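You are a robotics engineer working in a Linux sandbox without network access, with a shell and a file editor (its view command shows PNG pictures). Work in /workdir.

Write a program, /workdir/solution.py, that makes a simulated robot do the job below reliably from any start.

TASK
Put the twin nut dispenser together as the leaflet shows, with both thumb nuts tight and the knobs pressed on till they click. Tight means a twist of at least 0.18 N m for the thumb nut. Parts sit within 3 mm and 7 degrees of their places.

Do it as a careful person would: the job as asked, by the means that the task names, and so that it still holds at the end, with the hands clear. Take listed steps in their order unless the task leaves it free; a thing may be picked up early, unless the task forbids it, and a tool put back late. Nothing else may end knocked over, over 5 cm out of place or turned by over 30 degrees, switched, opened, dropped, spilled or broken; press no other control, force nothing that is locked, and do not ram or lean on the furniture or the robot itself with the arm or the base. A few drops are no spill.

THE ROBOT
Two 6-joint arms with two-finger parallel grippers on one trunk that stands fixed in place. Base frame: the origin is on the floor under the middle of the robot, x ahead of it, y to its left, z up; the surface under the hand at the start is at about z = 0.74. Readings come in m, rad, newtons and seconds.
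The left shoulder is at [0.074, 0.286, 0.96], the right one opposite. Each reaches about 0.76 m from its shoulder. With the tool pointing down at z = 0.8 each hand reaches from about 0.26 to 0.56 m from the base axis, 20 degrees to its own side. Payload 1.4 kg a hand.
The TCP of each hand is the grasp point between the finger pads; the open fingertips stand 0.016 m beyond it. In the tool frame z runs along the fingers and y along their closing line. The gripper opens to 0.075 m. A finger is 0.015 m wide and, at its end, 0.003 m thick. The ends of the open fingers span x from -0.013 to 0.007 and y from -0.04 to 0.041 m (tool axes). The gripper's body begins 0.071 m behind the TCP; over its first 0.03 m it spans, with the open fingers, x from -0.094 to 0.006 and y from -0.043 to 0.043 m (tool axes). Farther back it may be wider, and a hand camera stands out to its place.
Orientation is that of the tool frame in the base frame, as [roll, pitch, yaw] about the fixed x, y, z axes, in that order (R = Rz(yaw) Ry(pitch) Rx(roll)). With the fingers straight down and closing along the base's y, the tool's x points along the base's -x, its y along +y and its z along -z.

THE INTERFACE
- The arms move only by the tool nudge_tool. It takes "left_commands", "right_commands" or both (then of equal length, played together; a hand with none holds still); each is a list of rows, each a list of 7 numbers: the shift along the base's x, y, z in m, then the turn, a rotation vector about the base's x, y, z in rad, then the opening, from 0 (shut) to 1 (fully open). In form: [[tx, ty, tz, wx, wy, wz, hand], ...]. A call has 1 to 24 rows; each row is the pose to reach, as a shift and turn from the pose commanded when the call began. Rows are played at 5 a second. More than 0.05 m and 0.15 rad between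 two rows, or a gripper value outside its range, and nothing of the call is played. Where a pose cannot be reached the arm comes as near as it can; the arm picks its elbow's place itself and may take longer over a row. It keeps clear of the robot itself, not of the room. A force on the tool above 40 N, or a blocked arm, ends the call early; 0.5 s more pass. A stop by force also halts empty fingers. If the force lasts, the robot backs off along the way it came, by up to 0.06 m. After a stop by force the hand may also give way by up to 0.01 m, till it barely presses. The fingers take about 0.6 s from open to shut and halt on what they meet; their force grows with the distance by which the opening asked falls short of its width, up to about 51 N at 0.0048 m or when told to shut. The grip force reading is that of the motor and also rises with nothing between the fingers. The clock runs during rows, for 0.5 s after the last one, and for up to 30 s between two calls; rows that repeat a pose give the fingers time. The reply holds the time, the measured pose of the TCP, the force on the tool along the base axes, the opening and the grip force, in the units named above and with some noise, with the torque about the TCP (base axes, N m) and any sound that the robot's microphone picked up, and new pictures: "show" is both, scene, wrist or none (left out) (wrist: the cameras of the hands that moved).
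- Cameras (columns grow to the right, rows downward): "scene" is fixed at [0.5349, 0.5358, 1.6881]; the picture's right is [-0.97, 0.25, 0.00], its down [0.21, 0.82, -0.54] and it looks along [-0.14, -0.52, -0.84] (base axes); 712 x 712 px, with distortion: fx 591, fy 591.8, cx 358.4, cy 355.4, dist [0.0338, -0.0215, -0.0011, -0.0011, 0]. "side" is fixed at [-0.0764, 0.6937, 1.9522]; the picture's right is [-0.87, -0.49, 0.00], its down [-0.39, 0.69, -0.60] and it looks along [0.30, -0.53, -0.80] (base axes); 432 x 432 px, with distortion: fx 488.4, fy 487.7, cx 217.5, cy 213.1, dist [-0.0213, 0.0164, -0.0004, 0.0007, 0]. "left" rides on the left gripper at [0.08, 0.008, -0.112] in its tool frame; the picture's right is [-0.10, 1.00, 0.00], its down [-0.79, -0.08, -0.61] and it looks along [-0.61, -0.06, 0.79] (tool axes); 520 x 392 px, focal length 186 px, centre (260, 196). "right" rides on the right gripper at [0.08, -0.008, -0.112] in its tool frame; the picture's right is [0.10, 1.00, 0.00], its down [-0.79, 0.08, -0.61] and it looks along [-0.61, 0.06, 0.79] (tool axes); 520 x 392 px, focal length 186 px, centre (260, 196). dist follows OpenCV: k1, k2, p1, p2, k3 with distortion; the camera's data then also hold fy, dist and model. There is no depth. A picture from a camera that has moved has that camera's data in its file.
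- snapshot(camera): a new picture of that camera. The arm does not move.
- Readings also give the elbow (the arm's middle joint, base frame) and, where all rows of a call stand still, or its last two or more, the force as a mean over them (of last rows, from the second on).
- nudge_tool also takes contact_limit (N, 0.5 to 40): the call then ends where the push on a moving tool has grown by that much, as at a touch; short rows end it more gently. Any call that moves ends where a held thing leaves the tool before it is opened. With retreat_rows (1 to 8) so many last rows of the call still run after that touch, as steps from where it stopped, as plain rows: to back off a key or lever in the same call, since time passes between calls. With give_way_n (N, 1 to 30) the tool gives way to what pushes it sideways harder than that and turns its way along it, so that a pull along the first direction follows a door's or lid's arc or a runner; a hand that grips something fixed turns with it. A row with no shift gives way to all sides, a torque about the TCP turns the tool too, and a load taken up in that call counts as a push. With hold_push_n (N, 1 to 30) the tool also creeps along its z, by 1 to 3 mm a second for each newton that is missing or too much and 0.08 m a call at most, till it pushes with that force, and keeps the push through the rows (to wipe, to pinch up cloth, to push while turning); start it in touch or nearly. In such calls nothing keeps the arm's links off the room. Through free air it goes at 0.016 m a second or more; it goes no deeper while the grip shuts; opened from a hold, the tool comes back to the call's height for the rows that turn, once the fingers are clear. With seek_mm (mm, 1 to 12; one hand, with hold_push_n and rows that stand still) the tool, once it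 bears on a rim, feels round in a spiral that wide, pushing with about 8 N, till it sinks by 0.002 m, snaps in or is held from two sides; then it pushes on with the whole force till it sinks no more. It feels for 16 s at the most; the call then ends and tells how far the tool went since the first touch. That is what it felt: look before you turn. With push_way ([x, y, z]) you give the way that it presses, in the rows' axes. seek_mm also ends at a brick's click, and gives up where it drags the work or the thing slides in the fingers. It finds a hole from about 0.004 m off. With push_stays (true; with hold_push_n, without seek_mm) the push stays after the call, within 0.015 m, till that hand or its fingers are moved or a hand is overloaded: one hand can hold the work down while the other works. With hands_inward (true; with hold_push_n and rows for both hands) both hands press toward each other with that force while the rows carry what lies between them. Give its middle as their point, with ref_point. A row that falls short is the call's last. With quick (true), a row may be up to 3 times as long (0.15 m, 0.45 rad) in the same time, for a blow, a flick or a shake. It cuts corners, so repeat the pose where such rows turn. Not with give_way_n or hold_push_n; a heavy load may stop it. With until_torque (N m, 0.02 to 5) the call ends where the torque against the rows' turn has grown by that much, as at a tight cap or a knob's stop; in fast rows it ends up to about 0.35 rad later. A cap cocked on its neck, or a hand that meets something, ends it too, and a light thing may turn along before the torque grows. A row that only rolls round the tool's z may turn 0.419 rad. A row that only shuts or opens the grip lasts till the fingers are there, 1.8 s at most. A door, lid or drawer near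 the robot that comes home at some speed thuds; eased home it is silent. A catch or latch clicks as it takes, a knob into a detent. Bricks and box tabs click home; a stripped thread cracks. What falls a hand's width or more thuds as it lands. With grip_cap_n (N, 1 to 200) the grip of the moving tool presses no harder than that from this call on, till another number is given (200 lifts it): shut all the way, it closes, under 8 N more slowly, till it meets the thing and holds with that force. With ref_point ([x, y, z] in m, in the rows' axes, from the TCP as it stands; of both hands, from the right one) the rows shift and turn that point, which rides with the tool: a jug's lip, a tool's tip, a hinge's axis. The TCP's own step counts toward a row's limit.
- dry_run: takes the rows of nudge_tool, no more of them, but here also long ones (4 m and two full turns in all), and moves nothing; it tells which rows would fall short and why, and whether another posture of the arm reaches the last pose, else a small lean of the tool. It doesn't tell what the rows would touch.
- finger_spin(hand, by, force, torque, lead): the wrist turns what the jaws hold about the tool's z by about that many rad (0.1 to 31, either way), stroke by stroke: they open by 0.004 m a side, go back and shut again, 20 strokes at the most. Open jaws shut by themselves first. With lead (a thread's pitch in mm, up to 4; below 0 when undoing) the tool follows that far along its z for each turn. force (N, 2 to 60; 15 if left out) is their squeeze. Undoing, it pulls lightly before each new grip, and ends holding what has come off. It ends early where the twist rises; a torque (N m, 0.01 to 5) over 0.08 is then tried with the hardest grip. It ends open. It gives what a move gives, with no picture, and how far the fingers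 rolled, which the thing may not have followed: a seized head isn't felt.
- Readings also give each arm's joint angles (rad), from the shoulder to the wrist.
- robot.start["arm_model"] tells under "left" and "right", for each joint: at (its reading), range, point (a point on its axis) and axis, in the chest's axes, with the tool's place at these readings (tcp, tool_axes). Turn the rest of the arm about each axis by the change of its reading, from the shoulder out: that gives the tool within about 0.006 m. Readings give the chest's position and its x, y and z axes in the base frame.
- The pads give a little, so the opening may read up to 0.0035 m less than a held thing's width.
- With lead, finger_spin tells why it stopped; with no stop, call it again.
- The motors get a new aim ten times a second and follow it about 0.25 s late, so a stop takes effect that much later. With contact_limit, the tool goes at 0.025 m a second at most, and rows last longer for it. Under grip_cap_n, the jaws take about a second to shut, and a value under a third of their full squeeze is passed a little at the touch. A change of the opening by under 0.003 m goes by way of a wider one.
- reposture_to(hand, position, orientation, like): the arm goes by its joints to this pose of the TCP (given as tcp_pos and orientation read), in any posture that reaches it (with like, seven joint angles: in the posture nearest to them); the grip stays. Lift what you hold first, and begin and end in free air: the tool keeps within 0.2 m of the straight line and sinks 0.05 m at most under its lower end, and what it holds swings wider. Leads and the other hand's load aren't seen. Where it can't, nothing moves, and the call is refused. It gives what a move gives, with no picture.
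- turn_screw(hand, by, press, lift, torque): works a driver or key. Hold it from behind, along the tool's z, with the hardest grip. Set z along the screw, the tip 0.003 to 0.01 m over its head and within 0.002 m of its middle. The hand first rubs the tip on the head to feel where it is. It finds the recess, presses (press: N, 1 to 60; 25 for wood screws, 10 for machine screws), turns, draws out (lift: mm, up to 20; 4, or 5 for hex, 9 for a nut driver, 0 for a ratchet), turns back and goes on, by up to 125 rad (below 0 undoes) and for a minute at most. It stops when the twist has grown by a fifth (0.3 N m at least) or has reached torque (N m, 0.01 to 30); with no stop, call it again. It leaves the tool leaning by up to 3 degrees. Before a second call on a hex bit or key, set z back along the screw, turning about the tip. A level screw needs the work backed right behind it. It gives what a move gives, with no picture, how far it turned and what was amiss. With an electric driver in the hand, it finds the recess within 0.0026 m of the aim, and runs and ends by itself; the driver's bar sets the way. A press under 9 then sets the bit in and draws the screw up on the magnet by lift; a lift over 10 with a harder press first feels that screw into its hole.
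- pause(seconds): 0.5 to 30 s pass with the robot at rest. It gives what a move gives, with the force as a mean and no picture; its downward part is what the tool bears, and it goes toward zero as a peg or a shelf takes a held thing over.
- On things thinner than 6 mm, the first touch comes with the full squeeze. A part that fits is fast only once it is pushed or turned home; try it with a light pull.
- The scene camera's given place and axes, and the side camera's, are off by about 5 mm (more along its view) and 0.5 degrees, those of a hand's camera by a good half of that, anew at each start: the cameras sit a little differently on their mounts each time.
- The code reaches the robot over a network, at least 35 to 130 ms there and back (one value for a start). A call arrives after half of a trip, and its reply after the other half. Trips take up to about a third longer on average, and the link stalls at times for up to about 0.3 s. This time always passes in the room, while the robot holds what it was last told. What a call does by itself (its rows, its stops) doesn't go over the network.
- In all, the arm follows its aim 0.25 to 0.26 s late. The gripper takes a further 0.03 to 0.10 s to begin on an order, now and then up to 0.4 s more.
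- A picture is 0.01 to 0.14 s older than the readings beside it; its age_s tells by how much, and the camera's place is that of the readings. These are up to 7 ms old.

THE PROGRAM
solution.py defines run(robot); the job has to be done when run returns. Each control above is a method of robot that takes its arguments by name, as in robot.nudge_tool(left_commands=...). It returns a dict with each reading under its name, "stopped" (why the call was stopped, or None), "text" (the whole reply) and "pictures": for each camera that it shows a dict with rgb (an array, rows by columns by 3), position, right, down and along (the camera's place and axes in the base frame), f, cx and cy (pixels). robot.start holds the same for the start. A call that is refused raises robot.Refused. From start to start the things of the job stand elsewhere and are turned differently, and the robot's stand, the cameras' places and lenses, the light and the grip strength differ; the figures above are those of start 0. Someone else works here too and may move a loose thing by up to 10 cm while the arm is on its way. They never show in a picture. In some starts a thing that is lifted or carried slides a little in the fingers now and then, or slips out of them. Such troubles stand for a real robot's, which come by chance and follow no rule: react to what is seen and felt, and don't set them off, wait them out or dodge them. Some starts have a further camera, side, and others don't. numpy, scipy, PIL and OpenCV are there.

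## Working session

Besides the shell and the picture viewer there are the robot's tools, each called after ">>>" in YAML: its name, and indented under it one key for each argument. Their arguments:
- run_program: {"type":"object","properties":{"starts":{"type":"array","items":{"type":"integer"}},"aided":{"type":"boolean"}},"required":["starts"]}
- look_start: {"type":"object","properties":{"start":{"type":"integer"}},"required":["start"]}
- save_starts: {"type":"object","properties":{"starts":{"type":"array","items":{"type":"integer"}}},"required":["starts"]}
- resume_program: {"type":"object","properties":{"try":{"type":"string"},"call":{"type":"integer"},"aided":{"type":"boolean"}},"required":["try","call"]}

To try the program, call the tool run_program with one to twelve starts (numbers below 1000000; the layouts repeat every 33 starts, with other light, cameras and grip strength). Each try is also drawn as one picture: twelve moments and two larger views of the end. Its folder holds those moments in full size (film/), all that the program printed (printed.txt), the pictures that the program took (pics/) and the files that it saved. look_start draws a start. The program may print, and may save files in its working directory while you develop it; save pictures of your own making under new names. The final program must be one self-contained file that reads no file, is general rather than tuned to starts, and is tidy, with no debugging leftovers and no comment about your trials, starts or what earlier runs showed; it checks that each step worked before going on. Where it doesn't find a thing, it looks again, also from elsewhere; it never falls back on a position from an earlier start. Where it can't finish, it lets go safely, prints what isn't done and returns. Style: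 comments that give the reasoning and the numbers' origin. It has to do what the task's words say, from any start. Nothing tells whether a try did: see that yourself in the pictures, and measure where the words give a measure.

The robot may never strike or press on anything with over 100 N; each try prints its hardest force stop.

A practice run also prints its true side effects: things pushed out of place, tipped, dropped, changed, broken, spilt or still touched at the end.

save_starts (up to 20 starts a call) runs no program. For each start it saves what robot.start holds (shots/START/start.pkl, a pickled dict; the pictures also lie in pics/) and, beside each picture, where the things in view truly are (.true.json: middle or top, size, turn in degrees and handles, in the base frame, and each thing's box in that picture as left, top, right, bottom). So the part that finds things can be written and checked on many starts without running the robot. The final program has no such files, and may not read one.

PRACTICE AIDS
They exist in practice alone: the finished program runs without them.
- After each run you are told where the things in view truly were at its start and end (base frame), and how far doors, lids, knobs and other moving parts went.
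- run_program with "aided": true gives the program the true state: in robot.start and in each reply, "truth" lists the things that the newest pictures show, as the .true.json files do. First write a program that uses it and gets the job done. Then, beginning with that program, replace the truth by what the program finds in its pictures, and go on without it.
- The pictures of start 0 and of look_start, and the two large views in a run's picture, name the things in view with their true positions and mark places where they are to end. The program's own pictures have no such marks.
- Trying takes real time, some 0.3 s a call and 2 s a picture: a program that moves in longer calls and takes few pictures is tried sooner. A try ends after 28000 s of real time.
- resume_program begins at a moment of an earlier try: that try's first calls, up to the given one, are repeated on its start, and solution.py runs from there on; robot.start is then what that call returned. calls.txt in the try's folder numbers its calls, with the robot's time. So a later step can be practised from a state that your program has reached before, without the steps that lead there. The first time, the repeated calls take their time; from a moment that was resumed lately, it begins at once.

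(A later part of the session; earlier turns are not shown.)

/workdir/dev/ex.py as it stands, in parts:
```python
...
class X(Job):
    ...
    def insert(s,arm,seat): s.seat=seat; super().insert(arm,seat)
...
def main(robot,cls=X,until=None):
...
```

View /workdir/runs/032_start113/film.png

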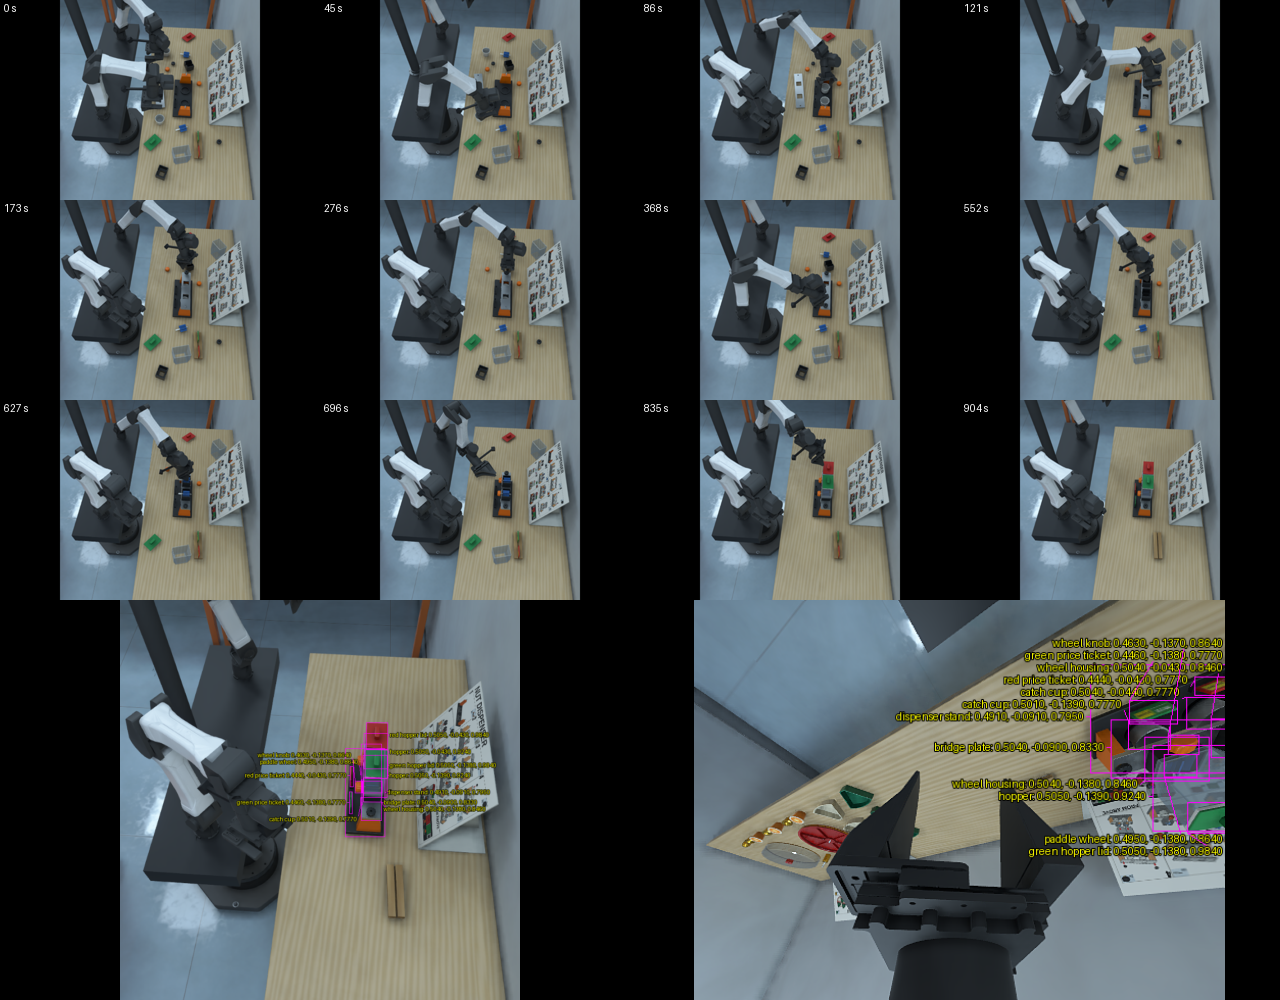

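```bash
cd /workdir; ls runs/032_start113; for d in runs/02[0-7]_*; do echo -n "$(basename $d):$(tail -1 $d/printed.txt | cut -c1-4) "; done
```

```text
calls.txt
film
film.png
pics
printed.txt
solution.py
020_start0:17:4 020_start10:17:4 020_start2:17:4 020_start24:Valu 020_start3:17:4 020_start9:Valu 021_start0: 021_start2: 021_start3: 021_start9: 022_start2: | p 022_start24: | p 022_start9: | p 023_start2:FAIL 023_start24:FAIL 023_start9:FAIL 024_start0:DONE 024_start1:DONE 024_start24:FAIL 024_start3:FAIL 024_start8:DONE 024_start9:DONE 025_start17:FAIL 025_start25:FAIL 026_start13:DONE 026_start15:DONE 026_start17:DONE 026_start20:FAIL 026_start23:FAIL 026_start24:DONE 026_start3:FAIL 026_start4:FAIL 026_start5:DONE 026_start7:FAIL 027_start12:DONE 027_start17:DONE 027_start18:FAIL 027_start19:DONE 027_start20:FAIL 027_start23:FAIL 027_start29:DONE 027_start3:DONE 027_start30:DONE 027_start7:DONE 
```

```bash
cd /workdir && cp solution.py snap/solution_032.py && cat > solution.py <<'EOF'
import sys; sys.path.insert(0,'/workdir/dev')
from ex import *
def run(robot): main(robot)
EOF
df -h /workdir | tail -1; du -sh runs
```

```text
/dev/vda        252G  6.6G   75G   9% /
4.7G	runs
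```

>>> run_program:
  starts: [148,153,154,159,160,163,164,138,143,157,150,155]
  aided: true

```text
start 148: the program ran to its end; ended at 1334 s after 644 calls; force stops 0; side effects: none; picture: runs/033_start148/film.png
truly, at the start (base frame, m): dispenser stand middle [0.493, -0.135, 0.795], turned -90.0 degrees; bridge plate middle [0.379, -0.091, 0.745], turned -96.0 degrees; catch cup middle [0.493, 0.128, 0.761], turned 3.0 degrees; wheel housing middle [0.364, 0.197, 0.771], turned 33.0 degrees; paddle wheel middle [0.504, 0.239, 0.758], turned -84.0 degrees; hopper middle [0.47, 0.347, 0.794], turned -136.0 degrees; red hopper lid middle [0.654, 0.21, 0.754], turned -137.0 degrees; red price ticket middle [0.623, -0.437, 0.769], turned -58.0 degrees; catch cup middle [0.292, -0.223, 0.761], turned -78.0 degrees; wheel housing middle [0.414, -0.51, 0.771], turned 91.0 degrees; paddle wheel middle [0.448, -0.324, 0.758], turned -76.0 degrees; hopper middle [0.548, -0.578, 0.794], turned -136.0 degrees; green hopper lid middle [0.349, -0.347, 0.754], turned 106.0 degrees; green price ticket middle [0.577, -0.364, 0.769], turned -58.0 degrees; thumb nut middle [0.353, 0.087, 0.748], turned -168.0 degrees; wheel knob middle [0.595, -0.233, 0.749], turned -162.0 degrees
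truly, at the end (base frame, m): dispenser stand middle [0.492, -0.135, 0.795], turned -90.0 degrees; bridge plate middle [0.504, -0.136, 0.833], turned -90.0 degrees; catch cup middle [0.505, -0.088, 0.777], turned -26.0 degrees; wheel housing middle [0.504, -0.087, 0.846], turned 90.0 degrees; paddle wheel middle [0.495, -0.087, 0.864], turned -90.0 degrees; hopper middle [0.505, -0.087, 0.924], turned -90.0 degrees; red hopper lid middle [0.505, -0.086, 0.984], turned -90.0 degrees; red price ticket middle [0.447, -0.087, 0.777], turned -89.0 degrees; catch cup middle [0.504, -0.183, 0.777], turned -112.0 degrees; wheel housing middle [0.504, -0.184, 0.846], turned 90.0 degrees; paddle wheel middle [0.495, -0.184, 0.864], turned -91.0 degrees; hopper middle [0.504, -0.185, 0.924], turned -90.0 degrees; green hopper lid middle [0.503, -0.185, 0.984], turned 90.0 degrees; green price ticket middle [0.448, -0.183, 0.777], turned -90.0 degrees; thumb nut middle [0.504, -0.017, 0.846], turned 147.0 degrees; wheel knob middle [0.463, -0.087, 0.864], turned 90.0 degrees
DONE | placed 17 | t 1334 wall 2972 cpu 140 MB 243 | ['78 the fingers do not get round the thumb nut', '86 the fingers do not get round the thumb nut', '94 the fingers do not get round the thumb nut', '102 the fingers do not get round the thumb nut', '383 the fingers do not get round the knob', '392 stopped in row 22 (right hand): the held thing left the tool', '530 the green lid does not go in']

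start 153: the program ran to its end; ended at 219 s after 89 calls; force stops 0; side effects: none; picture: runs/033_start153/film.png
truly, at the start (base frame, m): dispenser stand middle [0.511, -0.088, 0.795], turned -89.0 degrees; bridge plate middle [0.35, -0.033, 0.745], turned -95.0 degrees; catch cup middle [0.358, 0.159, 0.761], turned 39.0 degrees; wheel housing middle [0.583, 0.433, 0.771], turned 94.0 degrees; paddle wheel middle [0.422, 0.274, 0.758], turned -61.0 degrees; hopper middle [0.608, 0.332, 0.794], turned 126.0 degrees; red hopper lid middle [0.41, 0.375, 0.754], turned 149.0 degrees; red price ticket middle [0.712, -0.383, 0.769], turned -91.0 degrees; catch cup middle [0.342, -0.246, 0.761], turned -33.0 degrees; wheel housing middle [0.365, -0.356, 0.771], turned -100.0 degrees; paddle wheel middle [0.503, -0.345, 0.758], turned -52.0 degrees; hopper middle [0.623, -0.392, 0.794], turned -40.0 degrees; green hopper lid middle [0.302, -0.454, 0.754], turned 99.0 degrees; green price ticket middle [0.714, -0.297, 0.769], turned -91.0 degrees; thumb nut middle [0.581, 0.164, 0.748], turned 82.0 degrees; wheel knob middle [0.49, 0.125, 0.749], turned -6.0 degrees
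truly, at the end (base frame, m): dispenser stand middle [0.511, -0.088, 0.795], turned -89.0 degrees; bridge plate middle [0.35, -0.033, 0.745], turned -95.0 degrees; catch cup middle [0.358, 0.159, 0.761], turned 39.0 degrees; wheel housing middle [0.583, 0.433, 0.771], turned 94.0 degrees; paddle wheel middle [0.422, 0.274, 0.758], turned -61.0 degrees; hopper middle [0.152, -0.137, 0.089], turned 59.0 degrees; red hopper lid middle [0.41, 0.375, 0.754], turned 149.0 degrees; red price ticket middle [0.712, -0.383, 0.769], turned -91.0 degrees; catch cup middle [0.522, -0.137, 0.777], turned -31.0 degrees; wheel housing middle [0.365, -0.356, 0.771], turned -100.0 degrees; paddle wheel middle [0.503, -0.345, 0.758], turned -52.0 degrees; hopper middle [0.623, -0.392, 0.794], turned -40.0 degrees; green hopper lid middle [0.302, -0.454, 0.754], turned 99.0 degrees; green price ticket middle [0.714, -0.297, 0.769], turned -91.0 degrees; thumb nut middle [0.581, 0.164, 0.748], turned 82.0 degrees; wheel knob middle [0.49, 0.125, 0.749], turned -6.0 degrees
FAILED stopped in row 24 (left hand): the held thing left the tool; the commanded pose is now the measured one | placed 1 | t 219 wall 383 cpu 46 MB 269 | ['27 something has been moved', '39 the fingers missed the cup', '44 the fingers missed the cup', '49 the fingers missed the cup', '54 the fingers missed the cup', '60 the fingers missed the cup', '66 the fingers missed the cup', '72 the fingers missed the cup', '77 the fingers missed the cup', '85 stopped in row 24 (left hand): the held thing left the tool;']

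start 154: the program ran to its end; ended at 274 s after 125 calls; force stops 0; side effects: none; picture: runs/033_start154/film.png
truly, at the start (base frame, m): dispenser stand middle [0.566, -0.055, 0.795], turned -94.0 degrees; bridge plate middle [0.431, 0.024, 0.745], turned -93.0 degrees; catch cup middle [0.351, 0.115, 0.761], turned -93.0 degrees; wheel housing middle [0.415, 0.227, 0.771], turned -48.0 degrees; paddle wheel middle [0.535, 0.287, 0.758], turned -108.0 degrees; hopper middle [0.734, 0.359, 0.794], turned 110.0 degrees; red hopper lid middle [0.377, 0.364, 0.754], turned 148.0 degrees; red price ticket middle [0.72, -0.344, 0.769], turned -87.0 degrees; catch cup middle [0.372, -0.208, 0.761], turned -67.0 degrees; wheel housing middle [0.505, -0.266, 0.771], turned -85.0 degrees; paddle wheel middle [0.501, -0.386, 0.758], turned -78.0 degrees; hopper middle [0.615, -0.561, 0.794], turned -8.0 degrees; green hopper lid middle [0.405, -0.378, 0.754], turned 109.0 degrees; green price ticket middle [0.715, -0.258, 0.769], turned -87.0 degrees; thumb nut middle [0.623, 0.125, 0.748], turned -84.0 degrees; wheel knob middle [0.496, 0.478, 0.749], turned -113.0 degrees
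truly, at the end (base frame, m): dispenser stand middle [0.566, -0.055, 0.795], turned -94.0 degrees; bridge plate middle [0.467, -0.035, 0.745], turned -87.0 degrees; catch cup middle [0.573, -0.104, 0.777], turned -158.0 degrees; wheel housing middle [0.415, 0.227, 0.771], turned -48.0 degrees; paddle wheel middle [0.535, 0.287, 0.758], turned -108.0 degrees; hopper middle [0.734, 0.359, 0.794], turned 110.0 degrees; red hopper lid middle [0.377, 0.364, 0.754], turned 148.0 degrees; red price ticket middle [0.72, -0.344, 0.769], turned -87.0 degrees; catch cup middle [0.582, -0.007, 0.777], turned -55.0 degrees; wheel housing middle [0.505, -0.266, 0.771], turned -85.0 degrees; paddle wheel middle [0.501, -0.386, 0.758], turned -78.0 degrees; hopper middle [0.615, -0.561, 0.794], turned -8.0 degrees; green hopper lid middle [0.405, -0.378, 0.754], turned 109.0 degrees; green price ticket middle [0.715, -0.258, 0.769], turned -87.0 degrees; thumb nut middle [0.623, 0.125, 0.748], turned -84.0 degrees; wheel knob middle [0.496, 0.478, 0.749], turned -113.0 degrees
FAILED the fingers missed the bridge plate | placed 2 | t 273 wall 471 cpu 43 MB 284 | ['61 stopped in row 10 (right hand): the held thing left the tool', '69 the fingers missed the bridge plate', '75 the fingers missed the bridge plate', '81 the fingers missed the bridge plate', '86 the fingers missed the bridge plate', '91 the fingers missed the bridge plate', '97 the fingers missed the bridge plate', '104 the fingers missed the bridge plate', '113 the fingers missed the bridge plate', '121 the fingers missed the bridge plate']

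start 159: the program ran to its end; ended at 951 s after 434 calls; force stops 0; side effects: none; picture: runs/033_start159/film.png
truly, at the start (base frame, m): dispenser stand middle [0.508, 0.045, 0.795], turned -87.0 degrees; bridge plate middle [0.363, 0.081, 0.745], turned -105.0 degrees; catch cup middle [0.372, 0.302, 0.761], turned 8.0 degrees; wheel housing middle [0.276, 0.49, 0.771], turned 83.0 degrees; paddle wheel middle [0.47, 0.286, 0.758], turned -113.0 degrees; hopper middle [0.622, 0.354, 0.794], turned -178.0 degrees; red hopper lid middle [0.38, 0.493, 0.754], turned -46.0 degrees; red price ticket middle [0.59, -0.299, 0.769], turned -89.0 degrees; catch cup middle [0.306, -0.339, 0.761], turned -157.0 degrees; wheel housing middle [0.261, -0.427, 0.771], turned 5.0 degrees; paddle wheel middle [0.507, -0.245, 0.758], turned -107.0 degrees; hopper middle [0.459, -0.351, 0.794], turned 25.0 degrees; green hopper lid middle [0.311, -0.23, 0.754], turned 36.0 degrees; green price ticket middle [0.589, -0.213, 0.769], turned -89.0 degrees; thumb nut middle [0.547, 0.218, 0.748], turned 141.0 degrees; wheel knob middle [0.47, 0.485, 0.749], turned -177.0 degrees
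truly, at the end (base frame, m): dispenser stand middle [0.508, 0.045, 0.795], turned -87.0 degrees; bridge plate middle [0.519, 0.045, 0.833], turned -87.0 degrees; catch cup middle [0.519, 0.094, 0.777], turned -20.0 degrees; wheel housing middle [0.517, 0.094, 0.846], turned 92.0 degrees; hopper middle [0.517, 0.095, 0.924], turned 92.0 degrees; red hopper lid middle [0.518, 0.094, 0.984], turned -88.0 degrees; red price ticket middle [0.463, 0.092, 0.777], turned -87.0 degrees; catch cup middle [0.522, -0.001, 0.777], turned -50.0 degrees; wheel housing middle [0.521, -0.002, 0.846], turned 92.0 degrees; paddle wheel middle [0.513, -0.003, 0.864], turned -88.0 degrees; hopper middle [0.52, -0.002, 0.924], turned 92.0 degrees; green hopper lid middle [0.521, -0.001, 0.984], turned 92.0 degrees; green price ticket middle [0.465, -0.004, 0.777], turned -88.0 degrees; wheel knob middle [0.481, -0.003, 0.864], turned 92.0 degrees; thumb nut middle [0.525, -0.072, 0.846], turned -103.0 degrees; wheel knob middle [0.479, 0.092, 0.864], turned -87.0 degrees
DONE | placed 17 | t 951 wall 2120 cpu 85 MB 247 | ['210 stopped in row 7 (left hand): the held thing left the tool; ']

start 160: the program ran to its end; ended at 646 s after 276 calls; force stops 0; side effects: nd housing0 on the floor; picture: runs/033_start160/film.png
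truly, at the start (base frame, m): dispenser stand middle [0.481, 0.109, 0.795], turned -88.0 degrees; bridge plate middle [0.339, 0.056, 0.745], turned -95.0 degrees; catch cup middle [0.37, 0.619, 0.761], turned 11.0 degrees; wheel housing middle [0.346, 0.333, 0.771], turned -69.0 degrees; paddle wheel middle [0.432, 0.428, 0.758], turned -68.0 degrees; hopper middle [0.579, 0.396, 0.794], turned 85.0 degrees; red hopper lid middle [0.613, 0.571, 0.754], turned 68.0 degrees; red price ticket middle [0.617, -0.266, 0.769], turned -91.0 degrees; catch cup middle [0.353, -0.21, 0.761], turned -21.0 degrees; wheel housing middle [0.493, -0.095, 0.771], turned 167.0 degrees; paddle wheel middle [0.513, -0.213, 0.758], turned -120.0 degrees; hopper middle [0.545, -0.359, 0.794], turned -19.0 degrees; green hopper lid middle [0.357, -0.377, 0.754], turned -159.0 degrees; green price ticket middle [0.619, -0.18, 0.769], turned -91.0 degrees; thumb nut middle [0.485, 0.324, 0.748], turned 99.0 degrees; wheel knob middle [0.329, 0.438, 0.749], turned -84.0 degrees
truly, at the end (base frame, m): dispenser stand middle [0.481, 0.109, 0.795], turned -88.0 degrees; bridge plate middle [0.492, 0.11, 0.833], turned -88.0 degrees; catch cup middle [0.49, 0.157, 0.777], turned -49.0 degrees; wheel housing middle [-0.215, -0.174, 0.029], turned -35.0 degrees; paddle wheel middle [0.432, 0.428, 0.758], turned -68.0 degrees; hopper middle [0.579, 0.396, 0.794], turned 85.0 degrees; red hopper lid middle [0.613, 0.571, 0.754], turned 68.0 degrees; red price ticket middle [0.617, -0.266, 0.769], turned -91.0 degrees; catch cup middle [0.495, 0.061, 0.777], turned 26.0 degrees; wheel housing middle [0.493, -0.095, 0.771], turned 167.0 degrees; paddle wheel middle [0.513, -0.213, 0.758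], turned -120.0 degrees; hopper middle [0.545, -0.359, 0.794], turned -19.0 degrees; green hopper lid middle [0.357, -0.377, 0.754], turned -159.0 degrees; green price ticket middle [0.619, -0.18, 0.769], turned -91.0 degrees; thumb nut middle [0.497, -0.009, 0.846], turned -25.0 degrees; wheel knob middle [0.329, 0.438, 0.749], turned -84.0 degrees
FAILED no grip takes the housing to its place | placed 5 | t 646 wall 1368 cpu 69 MB 296 | ['55 stopped in row 5 (left hand): the held thing left the tool; ', '261 stopped in row 5 (left hand): the held thing left the tool; ', '273 no grip takes the housing to its place', '273 no grip takes the housing to its place', '273 no grip takes the housing to its place', '273 no grip takes the housing to its place', '273 no grip takes the housing to its place', '273 no grip takes the housing to its place', '273 no grip takes the housing to its place', '273 no grip takes the housing to its place', '273 no grip takes the housing to its place']

start 163: the program ran to its end; ended at 894 s after 415 calls; force stops 0; side effects: none; picture: runs/033_start163/film.png
truly, at the start (base frame, m): dispenser stand middle [0.497, -0.011, 0.795], turned -97.0 degrees; bridge plate middle [0.321, 0.001, 0.745], turned -77.0 degrees; catch cup middle [0.483, 0.309, 0.761], turned -30.0 degrees; wheel housing middle [0.318, 0.233, 0.771], turned -175.0 degrees; paddle wheel middle [0.417, 0.18, 0.758], turned -94.0 degrees; hopper middle [0.561, 0.446, 0.794], turned -102.0 degrees; red hopper lid middle [0.283, 0.373, 0.754], turned -148.0 degrees; red price ticket middle [0.675, -0.345, 0.769], turned -67.0 degrees; catch cup middle [0.295, -0.208, 0.761], turned -156.0 degrees; wheel housing middle [0.544, -0.476, 0.771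], turned -174.0 degrees; paddle wheel middle [0.452, -0.342, 0.758], turned -72.0 degrees; hopper middle [0.331, -0.479, 0.794], turned 85.0 degrees; green hopper lid middle [0.315, -0.35, 0.754], turned -118.0 degrees; green price ticket middle [0.641, -0.266, 0.769], turned -67.0 degrees; thumb nut middle [0.483, 0.239, 0.748], turned -73.0 degrees; wheel knob middle [0.416, 0.393, 0.749], turned -179.0 degrees
truly, at the end (base frame, m): dispenser stand middle [0.496, -0.011, 0.795], turned -97.0 degrees; bridge plate middle [0.508, -0.012, 0.833], turned -97.0 degrees; catch cup middle [0.515, 0.036, 0.777], turned -82.0 degrees; wheel housing middle [0.514, 0.036, 0.846], turned -98.0 degrees; paddle wheel middle [0.507, 0.037, 0.864], turned -98.0 degrees; hopper middle [0.515, 0.035, 0.924], turned -98.0 degrees; red hopper lid middle [0.514, 0.035, 0.984], turned -98.0 degrees; red price ticket middle [0.457, 0.042, 0.777], turned -97.0 degrees; catch cup middle [0.502, -0.06, 0.777], turned -176.0 degrees; wheel housing middle [0.503, -0.06, 0.846], turned -97.0 degrees; paddle wheel middle [0.494, -0.059, 0.864], turned -98.0 degrees; hopper middle [0.503, -0.06, 0.924], turned 83.0 degrees; green hopper lid middle [0.503, -0.059, 0.984], turned -97.0 degrees; green price ticket middle [0.445, -0.053, 0.777], turned -97.0 degrees; thumb nut middle [0.522, 0.104, 0.846], turned -117.0 degrees; wheel knob middle [0.463, -0.054, 0.864], turned 82.0 degrees
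DONE | placed 17 | t 894 wall 1921 cpu 95 MB 253 | []

start 164: the program ran to its end; ended at 524 s after 235 calls; force stops 1, the hardest at 40 N; side effects: none; picture: runs/033_start164/film.png
truly, at the start (base frame, m): dispenser stand middle [0.516, 0.054, 0.795], turned -102.0 degrees; bridge plate middle [0.378, -0.096, 0.745], turned 86.0 degrees; catch cup middle [0.586, 0.424, 0.761], turned 114.0 degrees; wheel housing middle [0.365, 0.295, 0.771], turned -147.0 degrees; paddle wheel middle [0.386, 0.382, 0.758], turned -111.0 degrees; hopper middle [0.516, 0.318, 0.794], turned -178.0 degrees; red hopper lid middle [0.471, 0.587, 0.754], turned 11.0 degrees; red price ticket middle [0.59, -0.256, 0.769], turned -93.0 degrees; catch cup middle [0.36, 0.189, 0.761], turned -170.0 degrees; wheel housing middle [0.735, -0.223, 0.771], turned -89.0 degrees; paddle wheel middle [0.494, -0.134, 0.758], turned -78.0 degrees; hopper middle [0.497, -0.287, 0.794], turned 174.0 degrees; green hopper lid middle [0.457, -0.392, 0.754], turned -31.0 degrees; green price ticket middle [0.595, -0.17, 0.769], turned -93.0 degrees; thumb nut middle [0.583, 0.581, 0.748], turned 106.0 degrees; wheel knob middle [0.505, 0.43, 0.749], turned 141.0 degrees
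truly, at the end (base frame, m): dispenser stand middle [0.516, 0.054, 0.795], turned -102.0 degrees; bridge plate middle [0.527, 0.052, 0.833], turned 78.0 degrees; catch cup middle [0.516, 0.005, 0.777], turned 72.0 degrees; wheel housing middle [0.536, 0.1, 0.846], turned -102.0 degrees; paddle wheel middle [0.386, 0.382, 0.758], turned -111.0 degrees; hopper middle [0.516, 0.318, 0.794], turned -178.0 degrees; red hopper lid middle [0.471, 0.587, 0.754], turned 11.0 degrees; red price ticket middle [0.59, -0.256, 0.769], turned -93.0 degrees; catch cup middle [0.538, 0.098, 0.777], turned -168.0 degrees; wheel housing middle [0.735, -0.223, 0.771], turned -89.0 degrees; paddle wheel middle [0.494, -0.134, 0.758], turned -78.0 degrees; hopper middle [0.497, -0.287, 0.794], turned 174.0 degrees; green hopper lid middle [0.457, -0.392, 0.754], turned -31.0 degrees; green price ticket middle [0.595, -0.17, 0.769], turned -93.0 degrees; thumb nut middle [0.552, 0.167, 0.846], turned 18.0 degrees; wheel knob middle [0.505, 0.43, 0.749], turned 141.0 degrees
FAILED no grip takes the housing to its place | placed 6 | t 524 wall 1126 cpu 45 MB 245 | ['104 stopped in row 4 (left hand): the force on the tool passed i', '233 no grip takes the housing to its place', '233 no grip takes the housing to its place', '233 no grip takes the housing to its place', '233 no grip takes the housing to its place', '233 no grip takes the housing to its place', '233 no grip takes the housing to its place', '233 no grip takes the housing to its place', '233 no grip takes the housing to its place', '233 no grip takes the housing to its place', '233 no grip takes the housing to its place']

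start 138: the program ran to its end; ended at 1156 s after 543 calls; force stops 0; side effects: none; picture: runs/033_start138/film.png
truly, at the start (base frame, m): dispenser stand middle [0.554, 0.15, 0.795], turned -90.0 degrees; bridge plate middle [0.418, 0.031, 0.745], turned -91.0 degrees; catch cup middle [0.608, 0.387, 0.761], turned 127.0 degrees; wheel housing middle [0.432, 0.55, 0.771], turned 3.0 degrees; paddle wheel middle [0.436, 0.314, 0.758], turned -63.0 degrees; hopper middle [0.613, 0.54, 0.794], turned -45.0 degrees; red hopper lid middle [0.377, 0.631, 0.754], turned 0.0 degrees; red price ticket middle [0.671, -0.214, 0.769], turned -93.0 degrees; catch cup middle [0.376, -0.221, 0.761], turned -74.0 degrees; wheel housing middle [0.57, -0.24, 0.771], turned -165.0 degrees; paddle wheel middle [0.518, -0.112, 0.758], turned -56.0 degrees; hopper middle [0.663, -0.319, 0.794], turned -107.0 degrees; green hopper lid middle [0.485, -0.363, 0.754], turned -75.0 degrees; green price ticket middle [0.675, -0.128, 0.769], turned -93.0 degrees; thumb nut middle [0.514, 0.377, 0.748], turned -102.0 degrees; wheel knob middle [0.653, 0.129, 0.749], turned 17.0 degrees
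truly, at the end (base frame, m): dispenser stand middle [0.553, 0.149, 0.795], turned -90.0 degrees; bridge plate middle [0.564, 0.15, 0.833], turned -90.0 degrees; catch cup middle [0.566, 0.198, 0.777], turned 113.0 degrees; wheel housing middle [0.564, 0.198, 0.846], turned -91.0 degrees; paddle wheel middle [0.555, 0.199, 0.864], turned -92.0 degrees; hopper middle [0.565, 0.199, 0.924], turned -91.0 degrees; red hopper lid middle [0.564, 0.199, 0.984], turned -91.0 degrees; red price ticket middle [0.508, 0.198, 0.777], turned -90.0 degrees; catch cup middle [0.563, 0.102, 0.777], turned -40.0 degrees; wheel housing middle [0.564, 0.102, 0.846], turned -91.0 degrees; paddle wheel middle [0.556, 0.102, 0.864], turned -90.0 degrees; hopper middle [0.565, 0.102, 0.924], turned -91.0 degrees; green hopper lid middle [0.564, 0.103, 0.984], turned -91.0 degrees; green price ticket middle [0.508, 0.101, 0.777], turned -91.0 degrees; thumb nut middle [0.565, 0.267, 0.846], turned -143.0 degrees; wheel knob middle [0.524, 0.2, 0.864], turned -92.0 degrees
DONE | placed 17 | t 1156 wall 2464 cpu 111 MB 256 | ['31 something has been moved']

start 143: the program ran to its end; ended at 1595 s after 884 calls; force stops 1, the hardest at 40 N; side effects: none; picture: runs/033_start143/film.png
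truly, at the start (base frame, m): dispenser stand middle [0.501, 0.061, 0.795], turned -94.0 degrees; bridge plate middle [0.353, 0.011, 0.745], turned 93.0 degrees; catch cup middle [0.54, 0.282, 0.761], turned -50.0 degrees; wheel housing middle [0.326, 0.336, 0.771], turned 11.0 degrees; paddle wheel middle [0.444, 0.411, 0.758], turned -91.0 degrees; hopper middle [0.551, 0.599, 0.794], turned -44.0 degrees; red hopper lid middle [0.332, 0.522, 0.754], turned -72.0 degrees; red price ticket middle [0.6, -0.215, 0.769], turned -73.0 degrees; catch cup middle [0.377, -0.38, 0.761], turned 77.0 degrees; wheel housing middle [0.643, -0.397, 0.771], turned -43.0 degrees; paddle wheel middle [0.436, -0.177, 0.758], turned -61.0 degrees; hopper middle [0.479, -0.313, 0.794], turned -69.0 degrees; green hopper lid middle [0.705, -0.26, 0.754], turned 144.0 degrees; green price ticket middle [0.574, -0.133, 0.769], turned -73.0 degrees; thumb nut middle [0.575, 0.504, 0.748], turned -26.0 degrees; wheel knob middle [0.537, 0.38, 0.749], turned 109.0 degrees
truly, at the end (base frame, m): dispenser stand middle [0.501, 0.061, 0.795], turned -94.0 degrees; bridge plate middle [0.512, 0.061, 0.833], turned 86.0 degrees; catch cup middle [0.517, 0.109, 0.777], turned -65.0 degrees; wheel housing middle [0.516, 0.109, 0.846], turned 85.0 degrees; paddle wheel middle [0.509, 0.11, 0.864], turned -95.0 degrees; hopper middle [0.516, 0.11, 0.924], turned -95.0 degrees; red hopper lid middle [0.516, 0.11, 0.984], turned -95.0 degrees; red price ticket middle [0.457, 0.112, 0.777], turned -94.0 degrees; catch cup middle [0.509, 0.014, 0.777], turned 133.0 degrees; wheel housing middle [0.509, 0.013, 0.846], turned -94.0 degrees; paddle wheel middle [0.502, 0.013, 0.864], turned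 86.0 degrees; hopper middle [0.509, 0.014, 0.924], turned 86.0 degrees; green hopper lid middle [0.509, 0.014, 0.984], turned -94.0 degrees; green price ticket middle [0.45, 0.017, 0.777], turned -94.0 degrees; thumb nut middle [0.504, -0.057, 0.846], turned -159.0 degrees; wheel knob middle [0.471, 0.015, 0.864], turned 86.0 degrees
DONE | placed 17 | t 1595 wall 3482 cpu 147 MB 285 | ['49 stopped in row 10 (left hand): the held thing left the tool;', '82 the fingers missed the bridge plate', '87 the fingers missed the bridge plate', '93 the fingers missed the bridge plate', '96 something has been moved', '243 stopped in row 4 (right hand): the force on the tool passed ', '379 the paddle wheel lies otherwise than it seemed', '634 the knob does not go in', '728 the fingers do not get round the hopper']

start 157: the program ran to its end; ended at 1014 s after 447 calls; force stops 0; side effects: none; picture: runs/033_start157/film.png
truly, at the start (base frame, m): dispenser stand middle [0.512, -0.006, 0.795], turned 81.0 degrees; bridge plate middle [0.362, -0.024, 0.745], turned -90.0 degrees; catch cup middle [0.539, 0.21, 0.761], turned -106.0 degrees; wheel housing middle [0.417, 0.197, 0.771], turned 176.0 degrees; paddle wheel middle [0.428, 0.295, 0.758], turned -104.0 degrees; hopper middle [0.56, 0.381, 0.794], turned 10.0 degrees; red hopper lid middle [0.363, 0.517, 0.754], turned -132.0 degrees; red price ticket middle [0.639, -0.342, 0.769], turned -91.0 degrees; catch cup middle [0.555, -0.4, 0.761], turned 0.0 degrees; wheel housing middle [0.546, -0.215, 0.771], turned -90.0 degrees; paddle wheel middle [0.554, -0.283, 0.758], turned -87.0 degrees; hopper middle [0.358, -0.25, 0.794], turned 179.0 degrees; green hopper lid middle [0.347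, -0.36, 0.754], turned -53.0 degrees; green price ticket middle [0.641, -0.256, 0.769], turned -91.0 degrees; thumb nut middle [0.321, 0.307, 0.748], turned 20.0 degrees; wheel knob middle [0.309, 0.17, 0.749], turned -132.0 degrees
truly, at the end (base frame, m): dispenser stand middle [0.415, -0.036, 0.795], turned -89.0 degrees; bridge plate middle [0.427, -0.037, 0.833], turned 91.0 degrees; catch cup middle [0.427, -0.085, 0.777], turned 59.0 degrees; wheel housing middle [0.427, 0.011, 0.846], turned -88.0 degrees; paddle wheel middle [0.42, 0.012, 0.864], turned -89.0 degrees; hopper middle [0.427, 0.012, 0.924], turned -88.0 degrees; red hopper lid middle [0.426, 0.012, 0.984], turned 92.0 degrees; red price ticket middle [0.369, 0.01, 0.777], turned -89.0 degrees; catch cup middle [0.427, 0.011, 0.777], turned -118.0 degrees; wheel housing middle [0.429, -0.085, 0.846], turned -89.0 degrees; paddle wheel middle [0.42, -0.086, 0.864], turned -90.0 degrees; hopper middle [0.429, -0.086, 0.924], turned -89.0 degrees; green hopper lid middle [0.429, -0.086, 0.984], turned -89.0 degrees; green price ticket middle [0.369, -0.086, 0.777], turned -89.0 degrees; thumb nut middle [0.429, -0.154, 0.846], turned 140.0 degrees; wheel knob middle [0.388, -0.086, 0.864], turned 90.0 degrees
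DONE | placed 17 | t 1014 wall 2170 cpu 104 MB 266 | []

start 150: the program ran to its end; ended at 534 s after 179 calls; force stops 0; side effects: none; picture: runs/033_start150/film.png
truly, at the start (base frame, m): dispenser stand middle [0.425, 0.01, 0.795], turned -68.0 degrees; bridge plate middle [0.267, 0.012, 0.745], turned -89.0 degrees; catch cup middle [0.234, 0.325, 0.761], turned 132.0 degrees; wheel housing middle [0.271, 0.234, 0.771], turned -39.0 degrees; paddle wheel middle [0.352, 0.338, 0.758], turned -101.0 degrees; hopper middle [0.502, 0.395, 0.794], turned -81.0 degrees; red hopper lid middle [0.471, 0.259, 0.754], turned -56.0 degrees; red price ticket middle [0.498, -0.352, 0.769], turned -115.0 degrees; catch cup middle [0.23, -0.213, 0.761], turned -131.0 degrees; wheel housing middle [0.227, -0.328, 0.771], turned 50.0 degrees; paddle wheel middle [0.399, -0.215, 0.758], turned -55.0 degrees; hopper middle [0.436, -0.46, 0.794], turned 171.0 degrees; green hopper lid middle [0.316, -0.445, 0.754], turned -38.0 degrees; green price ticket middle [0.535, -0.274, 0.769], turned -115.0 degrees; thumb nut middle [0.199, 0.172, 0.748], turned 115.0 degrees; wheel knob middle [0.434, 0.41, 0.749], turned -169.0 degrees
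truly, at the end (base frame, m): dispenser stand middle [0.425, 0.01, 0.795], turned -68.0 degrees; bridge plate middle [0.436, 0.013, 0.833], turned -68.0 degrees; catch cup middle [0.417, 0.058, 0.777], turned 93.0 degrees; wheel housing middle [0.271, 0.234, 0.771], turned -39.0 degrees; paddle wheel middle [0.352, 0.338, 0.758], turned -101.0 degrees; hopper middle [0.255, 0.095, 0.794], turned -150.0 degrees; red hopper lid middle [0.471, 0.259, 0.754], turned -56.0 degrees; red price ticket middle [0.498, -0.352, 0.769], turned -115.0 degrees; catch cup middle [0.455, -0.031, 0.777], turned 117.0 degrees; wheel housing middle [0.227, -0.328, 0.771], turned 50.0 degrees; paddle wheel middle [0.399, -0.215, 0.758], turned -55.0 degrees; hopper middle [0.436, -0.46, 0.794], turned 171.0 degrees; green hopper lid middle [0.316, -0.445, 0.754], turned -38.0 degrees; green price ticket middle [0.535, -0.274, 0.769], turned -115.0 degrees; thumb nut middle [0.199, 0.172, 0.748], turned 115.0 degrees; wheel knob middle [0.434, 0.41, 0.749], turned -169.0 degrees
FAILED no grip takes the thumb nut to its place | placed 4 | t 534 wall 1144 cpu 185 MB 318 | ['77 something has been moved', '85 stopped in row 10 (right hand): the held thing left the tool', '177 no grip takes the thumb nut to its place', '177 no grip takes the thumb nut to its place', '177 no grip takes the thumb nut to its place', '177 no grip takes the thumb nut to its place', '177 no grip takes the thumb nut to its place', '177 no grip takes the thumb nut to its place', '177 no grip takes the thumb nut to its place', '177 no grip takes the thumb nut to its place', '177 no grip takes the thumb nut to its place', '177 no grip takes the thumb nut to its place']

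start 155: the program ran to its end; ended at 933 s after 420 calls; force stops 0; side effects: none; picture: runs/033_start155/film.png
truly, at the start (base frame, m): dispenser stand middle [0.472, -0.052, 0.795], turned -87.0 degrees; bridge plate middle [0.28, -0.059, 0.745], turned -90.0 degrees; catch cup middle [0.285, 0.153, 0.761], turned 67.0 degrees; wheel housing middle [0.254, 0.246, 0.771], turned 125.0 degrees; paddle wheel middle [0.499, 0.254, 0.758], turned -86.0 degrees; hopper middle [0.367, 0.344, 0.794], turned 25.0 degrees; red hopper lid middle [0.424, 0.155, 0.754], turned 34.0 degrees; red price ticket middle [0.572, -0.411, 0.769], turned -81.0 degrees; catch cup middle [0.32, -0.266, 0.761], turned -28.0 degrees; wheel housing middle [0.474, -0.251, 0.771], turned 121.0 degrees; paddle wheel middle [0.45, -0.346, 0.758], turned -75.0 degrees; hopper middle [0.475, -0.562, 0.794], turned 96.0 degrees; green hopper lid middle [0.342, -0.532, 0.754], turned 154.0 degrees; green price ticket middle [0.559, -0.326, 0.769], turned -81.0 degrees; thumb nut middle [0.579, 0.223, 0.748], turned 66.0 degrees; wheel knob middle [0.341, 0.257, 0.749], turned 145.0 degrees
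truly, at the end (base frame, m): dispenser stand middle [0.472, -0.052, 0.795], turned -87.0 degrees; bridge plate middle [0.483, -0.052, 0.833], turned -87.0 degrees; catch cup middle [0.481, -0.004, 0.777], turned 55.0 degrees; wheel housing middle [0.481, -0.004, 0.846], turned 93.0 degrees; paddle wheel middle [0.471, -0.004, 0.864], turned -87.0 degrees; hopper middle [0.481, -0.003, 0.924], turned -87.0 degrees; red hopper lid middle [0.482, -0.003, 0.984], turned 93.0 degrees; red price ticket middle [0.424, -0.005, 0.777], turned -88.0 degrees; catch cup middle [0.485, -0.099, 0.777], turned -10.0 degrees; wheel housing middle [0.486, -0.1, 0.846], turned 93.0 degrees; paddle wheel middle [0.477, -0.101, 0.864], turned -87.0 degrees; hopper middle [0.486, -0.1, 0.924], turned 94.0 degrees; green hopper lid middle [0.486, -0.1, 0.984], turned -85.0 degrees; green price ticket middle [0.429, -0.101, 0.777], turned -88.0 degrees; thumb nut middle [0.478, 0.067, 0.846], turned 48.0 degrees; wheel knob middle [0.44, -0.006, 0.864], turned -88.0 degrees
DONE | placed 17 | t 933 wall 2075 cpu 100 MB 251 | ['67 something has been moved', '197 stopped in row 7 (right hand): the held thing left the tool;']
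```

```bash
cd /workdir; for s in 148 153 154 159 160 143 150 155; do echo "--- $s"; grep -B6 -A1 "STOP.*left the tool" runs/033_start$s/log.txt | grep -v TROUBLE | cut -c1-150; done
```

```text
--- 148
  pick knob right tilt 24 w 28.5 at [0.588 -0.230 0.749] trust 0.97
    386 look knob 0.94  e-t(abs) [-6.6 2.8 0.1]
    388 steer 1 from 3.7 [-1.2 -0.0 -0.3 -0.0 -0.7 -0.0]
    390 look knob 0.71  e-t [1.2 0.1 0.1] tilt 0
    width 27.9 in hand [3.3 0.2 -1.5 -0.3 3.0 0.3]
  put down [0.355 0.000 0.740]
  STOP 391 stopped in row 22 (right hand): the held thing left the tool; the commanded pose is now the measured one
--- 153
  set aside hopper
  pick hopper left tilt 30 w 2.5 at [0.612 0.326 0.794] trust 0.81
    80 look hopper 0.68  e-t(abs) [3.5 -6.2 0.2]
    83 look hopper 0.74  e-t [-2.7 -2.2 0.3] tilt 1
    width 2.7 in hand [-1.3 0.5 -1.4 0.0 0.1 0.3]
  put down [0.346 -0.195 0.740]
  STOP 84 stopped in row 24 (left hand): the held thing left the tool; the commanded pose is now the measured one
  HEARD 84 thud, thud
--- 154
    55 look cup 1.00 off [-0.8 0.4 0.9 0.8 0.1 -0.1] e-t [0.4 -1.5 0.7] tilt 0
== bridge plate call 55 t 116.0 cpu 28
  pick bridge plate right tilt 36 w 62.4 at [0.437 0.021 0.745] trust 0.89
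    56 look plate 0.79  e-t(abs) [6.6 -3.3 0.1]
    59 look plate 0.95  e-t [-0.7 -0.2 1.5] tilt 3
    width 62.2 in hand [1.4 -0.1 1.9 0.1 0.1 -0.4]
  STOP 60 stopped in row 10 (right hand): the held thing left the tool; the commanded pose is now the measured one
--- 159
    sink True
    leave
    167 look nut 1.00 off [-0.6 0.1 -0.1 0.3 -0.1 0.2] e-t [-0.7 0.1 -0.2] tilt 0
== screw call 167 t 383.6 cpu 37
  sweep left 12 210.0
    168 look nut 0.97  e-t [-0.5 -0.1 -0.1] tilt 0
  STOP 209 stopped in row 7 (left hand): the held thing left the tool; the commanded pose is now the measured one
--- 160
    leave
    46 look cup 1.00 off [0.5 0.2 0.2 0.6 1.0 0.5] e-t [0.1 -0.1 0.0] tilt 0
== bridge plate call 46 t 106.7 cpu 25
  pick bridge plate left tilt 18 w 62.4 at [0.340 0.057 0.745] trust 0.78
    48 look plate 0.47  
    52 steer 3 from 8.4 [-0.4 3.1 -7.0 -0.3 1.4 0.1]
  STOP 54 stopped in row 5 (left hand): the held thing left the tool; the commanded pose is now the measured one
--
    256 look stand -1.00  e-t(abs) [1.9 2.5 1.8]
    twists 0.08 | 0.06 | 0.08 | 0.06 | 0.06 | 0.10 | 0.05 | 0.05 | 0.04 | 0.07 | 0.05 | 0.06 | 0.06 | 0.05 | 0.06 0.06 0.05 0.04 | 0.05 0.10 0.07 0.08
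    nut [118.0 0.4 98.0] e-t [-0.4 0.1 -0.0] tilt 0
== housing call 256 t 584.5 cpu 45
  pick housing left tilt 12 w 58.0 at [0.347 0.336 0.771] trust 1.00
    257 look housing 1.00  e-t(abs) [0.6 2.9 0.5]
  STOP 260 stopped in row 5 (left hand): the held thing left the tool; the commanded pose is now the measured one
  HEARD 260 thud
--- 143
    42 look cup 0.98 off [-1.0 0.1 -0.0 -0.4 0.4 0.2] e-t [0.8 0.2 -0.2] tilt 0
== bridge plate call 42 t 101.1 cpu 24
  pick bridge plate left tilt 24 w 62.4 at [0.357 0.010 0.745] trust 0.96
    44 look plate 0.83  e-t(abs) [4.2 -1.0 0.1]
    47 look plate 0.93  e-t [0.3 -0.0 0.7] tilt 3
    width 62.3 in hand [1.0 0.1 0.8 -0.1 0.3 0.1]
  STOP 48 stopped in row 10 (left hand): the held thing left the tool; the commanded pose is now the measured one
--- 150
  raked False
  pick bridge plate right tilt 18 w 62.4 at [0.364 -0.586 0.745] trust 0.74
    79 look plate 0.60  e-t(abs) [-4.9 -1.9 -0.1]
    81 steer 1 from 3.6 [0.2 0.6 0.1 0.0 -0.4 -0.1]
    83 look plate 0.76  e-t [0.9 -4.1 -0.0] tilt 3
    width 62.4 in hand [1.0 0.0 1.9 -0.1 0.3 -0.3]
  STOP 84 stopped in row 10 (right hand): the held thing left the tool; the commanded pose is now the measured one
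--- 155
    sink True
    leave
    151 look nut 1.00 off [0.4 0.3 0.5 0.6 -0.5 -0.0] 
== screw call 151 t 355.9 cpu 46
  sweep right 0 210.0
    152 look nut 0.97  
  STOP 196 stopped in row 7 (right hand): the held thing left the tool; the commanded pose is now the measured one
```

```bash
cd /workdir && cut -c1-150 runs/033_start153/log.txt | head -75
```

```text
    4 left LOST ['cup']
  inspect [0.515 -0.096 0.797] 0.55
survey stan:97 leaf:96 plat:72 lid:99 lid:99 hous:97 hous:97 whee:90 whee:89 hopp:82 hopp:86 rack:84 cup:97 cup:0 knob:100 knob:99 nut:99 nut:99 table
== cup call 9 t 35.8 cpu 17
  inspect [0.350 -0.157 0.761] 0.55
  pick cup right tilt 18 w 54.0 at [0.345 -0.256 0.761] trust 0.95
    14 look cup 0.79  e-t(abs) [3.1 -9.7 -0.1]
    17 look cup 0.95  e-t [0.9 0.8 0.5] tilt 1
    width 51.9 in hand [-1.5 0.8 -0.2 -0.6 -0.4 0.4]
    18 look cup 0.91 stand 0.90 off [-1.3 0.4 26.7 -1.0 -0.3 0.5] e-t [-0.9 0.8 -0.5] tilt 1
    20 steer 1 from 5.2 [-1.3 2.6 12.6 0.5 -0.0 0.7]
    21 look cup 0.95 stand 0.87 off [-1.0 2.7 12.5 0.4 -0.2 0.4] e-t [-0.1 0.6 -0.7] tilt 1
    22 steer 1 from 1.8 [-0.1 2.7 11.2 0.2 -0.6 1.3]
    23 enter True [-0.1 -1.4 2.0 -0.8 -0.6 1.5]
    24 look cup 0.94 stand 0.84 off [0.3 -0.8 -1.1 -0.6 0.0 0.4] e-t [-0.8 0.9 -1.3] tilt 0
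    sink True
    leave
    26 look cup 1.00 off [-0.4 -1.4 -1.2 -1.1 -0.2 0.0] e-t [-1.5 0.3 -1.4] tilt 0
== cup call 26 t 68.4 cpu 25
  pick cup right tilt 24 w 54.0 at [0.349 -0.157 0.761] trust 0.23
    27 look cup 0.26  
  TROUBLE 27 something has been moved
== cup call 27 t 72.8 cpu 27
  inspect [0.349 -0.155 0.761] 0.55
  pick cup left tilt 48 w 54.0 at [0.678 0.171 0.761] trust 0.60
    35 look cup -1.00  
    38 steer 2 from 3.1 [-0.9 -1.8 -1.0 -1.1 0.5 0.4]
  TROUBLE 39 the fingers missed the cup
== cup call 41 t 108.4 cpu 34
  pick cup left tilt 42 w 54.0 at [0.676 0.170 0.761] trust 0.60
    42 look cup -1.00  
  TROUBLE 44 the fingers missed the cup
== cup call 46 t 120.9 cpu 35
  pick cup left tilt 54 w 54.0 at [0.677 0.170 0.761] trust 0.60
    47 look cup -1.00  
  TROUBLE 49 the fingers missed the cup
== cup call 51 t 132.2 cpu 36
  pick cup left tilt 60 w 54.0 at [0.678 0.171 0.761] trust 0.60
    52 look cup -1.00  
  TROUBLE 54 the fingers missed the cup
== cup call 56 t 143.2 cpu 37
  pick cup left tilt 48 w 54.0 at [0.675 0.169 0.761] trust 0.60
    57 look cup -1.00  
    59 steer 1 from 2.6 [1.6 0.8 0.1 -0.2 -0.1 -0.2]
  TROUBLE 60 the fingers missed the cup
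== cup call 62 t 156.4 cpu 39
  pick cup left tilt 42 w 54.0 at [0.674 0.168 0.761] trust 0.60
    63 look cup -1.00  
    65 steer 1 from 2.8 [-0.1 -0.4 0.1 0.5 -0.5 -0.1]
  TROUBLE 66 the fingers missed the cup
== cup call 68 t 169.7 cpu 40
  pick cup left tilt 54 w 54.0 at [0.675 0.168 0.761] trust 0.60
    69 look cup -1.00  
    71 steer 1 from 5.2 [-0.2 -1.3 1.2 0.1 -0.6 0.2]
  TROUBLE 72 the fingers missed the cup
== cup call 74 t 182.1 cpu 41
  pick cup left tilt 60 w 54.0 at [0.679 0.170 0.761] trust 0.60
    75 look cup -1.00  
  TROUBLE 77 the fingers missed the cup
== cup call 79 t 192.6 cpu 42
  set aside hopper
  pick hopper left tilt 30 w 2.5 at [0.612 0.326 0.794] trust 0.81
    80 look hopper 0.68  e-t(abs) [3.5 -6.2 0.2]
    83 look hopper 0.74  e-t [-2.7 -2.2 0.3] tilt 1
    width 2.7 in hand [-1.3 0.5 -1.4 0.0 0.1 0.3]
  put down [0.346 -0.195 0.740]
  STOP 84 stopped in row 24 (left hand): the held thing left the tool; the commanded pose is now the measured one
  HEARD 84 thud, thud
  TROUBLE 85 stopped in row 24 (left hand): the held thing left the tool; the commanded pose is now the measured one
FAILED stopped in row 24 (left hand): the held thing left the tool; the commanded pose is now the measured one
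    88 regain
  end dispenser stand [0.0 -11.6 55.0] yaw 0 tilt 0
  end bridge plate [-57.8 -171.6 5.0] yaw -6 tilt 0
  end catch cup [-249.6 -160.3 21.0] yaw 128 tilt 0
  end wheel housing [-519.7 69.5 31.0] yaw -177 tilt 0
```

```bash
cd /workdir && awk '/== bridge plate/{p=1} p' runs/033_start154/log.txt | cut -c1-150 | head -50; cat dev/pv.py
```

```text
== bridge plate call 55 t 116.0 cpu 28
  pick bridge plate right tilt 36 w 62.4 at [0.437 0.021 0.745] trust 0.89
    56 look plate 0.79  e-t(abs) [6.6 -3.3 0.1]
    59 look plate 0.95  e-t [-0.7 -0.2 1.5] tilt 3
    width 62.2 in hand [1.4 -0.1 1.9 0.1 0.1 -0.4]
  STOP 60 stopped in row 10 (right hand): the held thing left the tool; the commanded pose is now the measured one
  TROUBLE 61 stopped in row 10 (right hand): the held thing left the tool; the commanded pose is now the measured one
    leave
    63 look plate 0.57 off [-0.5 4.7 2.6 5.7 -4.8 -1.8] 
    65 regain
== bridge plate call 65 t 138.0 cpu 31
  pick bridge plate right tilt 42 w 62.4 at [0.589 -0.058 0.834] trust 0.95
    66 look plate 0.47  
    68 steer 1 from 4.5 [-0.9 -1.6 -0.4 -0.6 -0.8 0.1]
  TROUBLE 69 the fingers missed the bridge plate
== bridge plate call 71 t 151.5 cpu 32
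  pick bridge plate right tilt 48 w 62.4 at [0.589 -0.058 0.834] trust 0.93
    72 look plate 0.45  
    74 steer 1 from 4.4 [-0.1 -0.8 -0.1 -0.4 -0.6 -0.1]
  TROUBLE 75 the fingers missed the bridge plate
== bridge plate call 77 t 161.3 cpu 34
  pick bridge plate right tilt 36 w 62.4 at [0.589 -0.059 0.835] trust 0.91
    78 look plate 0.56  
    80 steer 1 from 12.5 [1.1 0.2 1.3 -0.5 0.5 0.1]
  TROUBLE 81 the fingers missed the bridge plate
== bridge plate call 83 t 175.5 cpu 35
  pick bridge plate right tilt 42 w 62.4 at [0.601 -0.051 0.840] trust 0.80
    84 look plate 0.35  
  TROUBLE 86 the fingers missed the bridge plate
== bridge plate call 88 t 185.3 cpu 36
  pick bridge plate right tilt 54 w 62.4 at [0.598 -0.052 0.841] trust 0.80
    89 look plate 0.50  
  TROUBLE 91 the fingers missed the bridge plate
== bridge plate call 93 t 195.4 cpu 37
  pick bridge plate right tilt 30 w 62.4 at [0.598 -0.054 0.842] trust 0.80
    94 look plate 0.44  
    96 steer 1 from 3.1 [-1.4 0.5 -1.6 -0.4 -0.2 0.3]
  TROUBLE 97 the fingers missed the bridge plate
== bridge plate call 99 t 206.9 cpu 39
  pick bridge plate left tilt 54 w 62.4 at [0.602 -0.053 0.844] trust 0.80
    101 look plate 0.36  
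    103 steer 1 from 2.5 [-0.8 0.9 -0.4 -0.3 0.2 -1.0]
  TROUBLE 104 the fingers missed the bridge plate
== bridge plate call 106 t 225.9 cpu 40
  pick bridge plate right tilt 48 w 62.4 at [0.599 -0.054 0.838] trust 0.80
    108 look plate 0.56  
    112 steer 3 from 3.5 [-1.9 0.5 1.5 -0.2 -0.8 0.2]
  TROUBLE 113 the fingers missed the bridge plate
== bridge plate call 115 t 247.8 cpu 41
  pick bridge plate left tilt 48 w 62.4 at [0.599 -0.044 0.852] trust 0.80
from harness import *
ims=[]; cols=int(sys.argv[1])
for a in sys.argv[2:]:
    run,ns=a.split(':')
    for n in ns.split(','):
        cam='scene' if n.endswith('s') else None; n=int(n.rstrip('s')); F=[]
        while not F: F=[f for f in sorted(glob.glob(folder(run)+'/v%03d_*.jpg'%n)) if ('scene' in f)==bool(cam) and 'side' not in f]; n+=1
        im=cv2.imread(F[0])[...,::-1]; ims.append(cv2.resize(im,(560,422) if not cam else (422,422),interpolation=cv2.INTER_AREA))
grid(ims,cols)
```

```bash
cd /workdir && python3 dev/pv.py 3 033_153:0s,2s,4,27,35,42 033_154:63,63s,66
```

```text
(no output)
```

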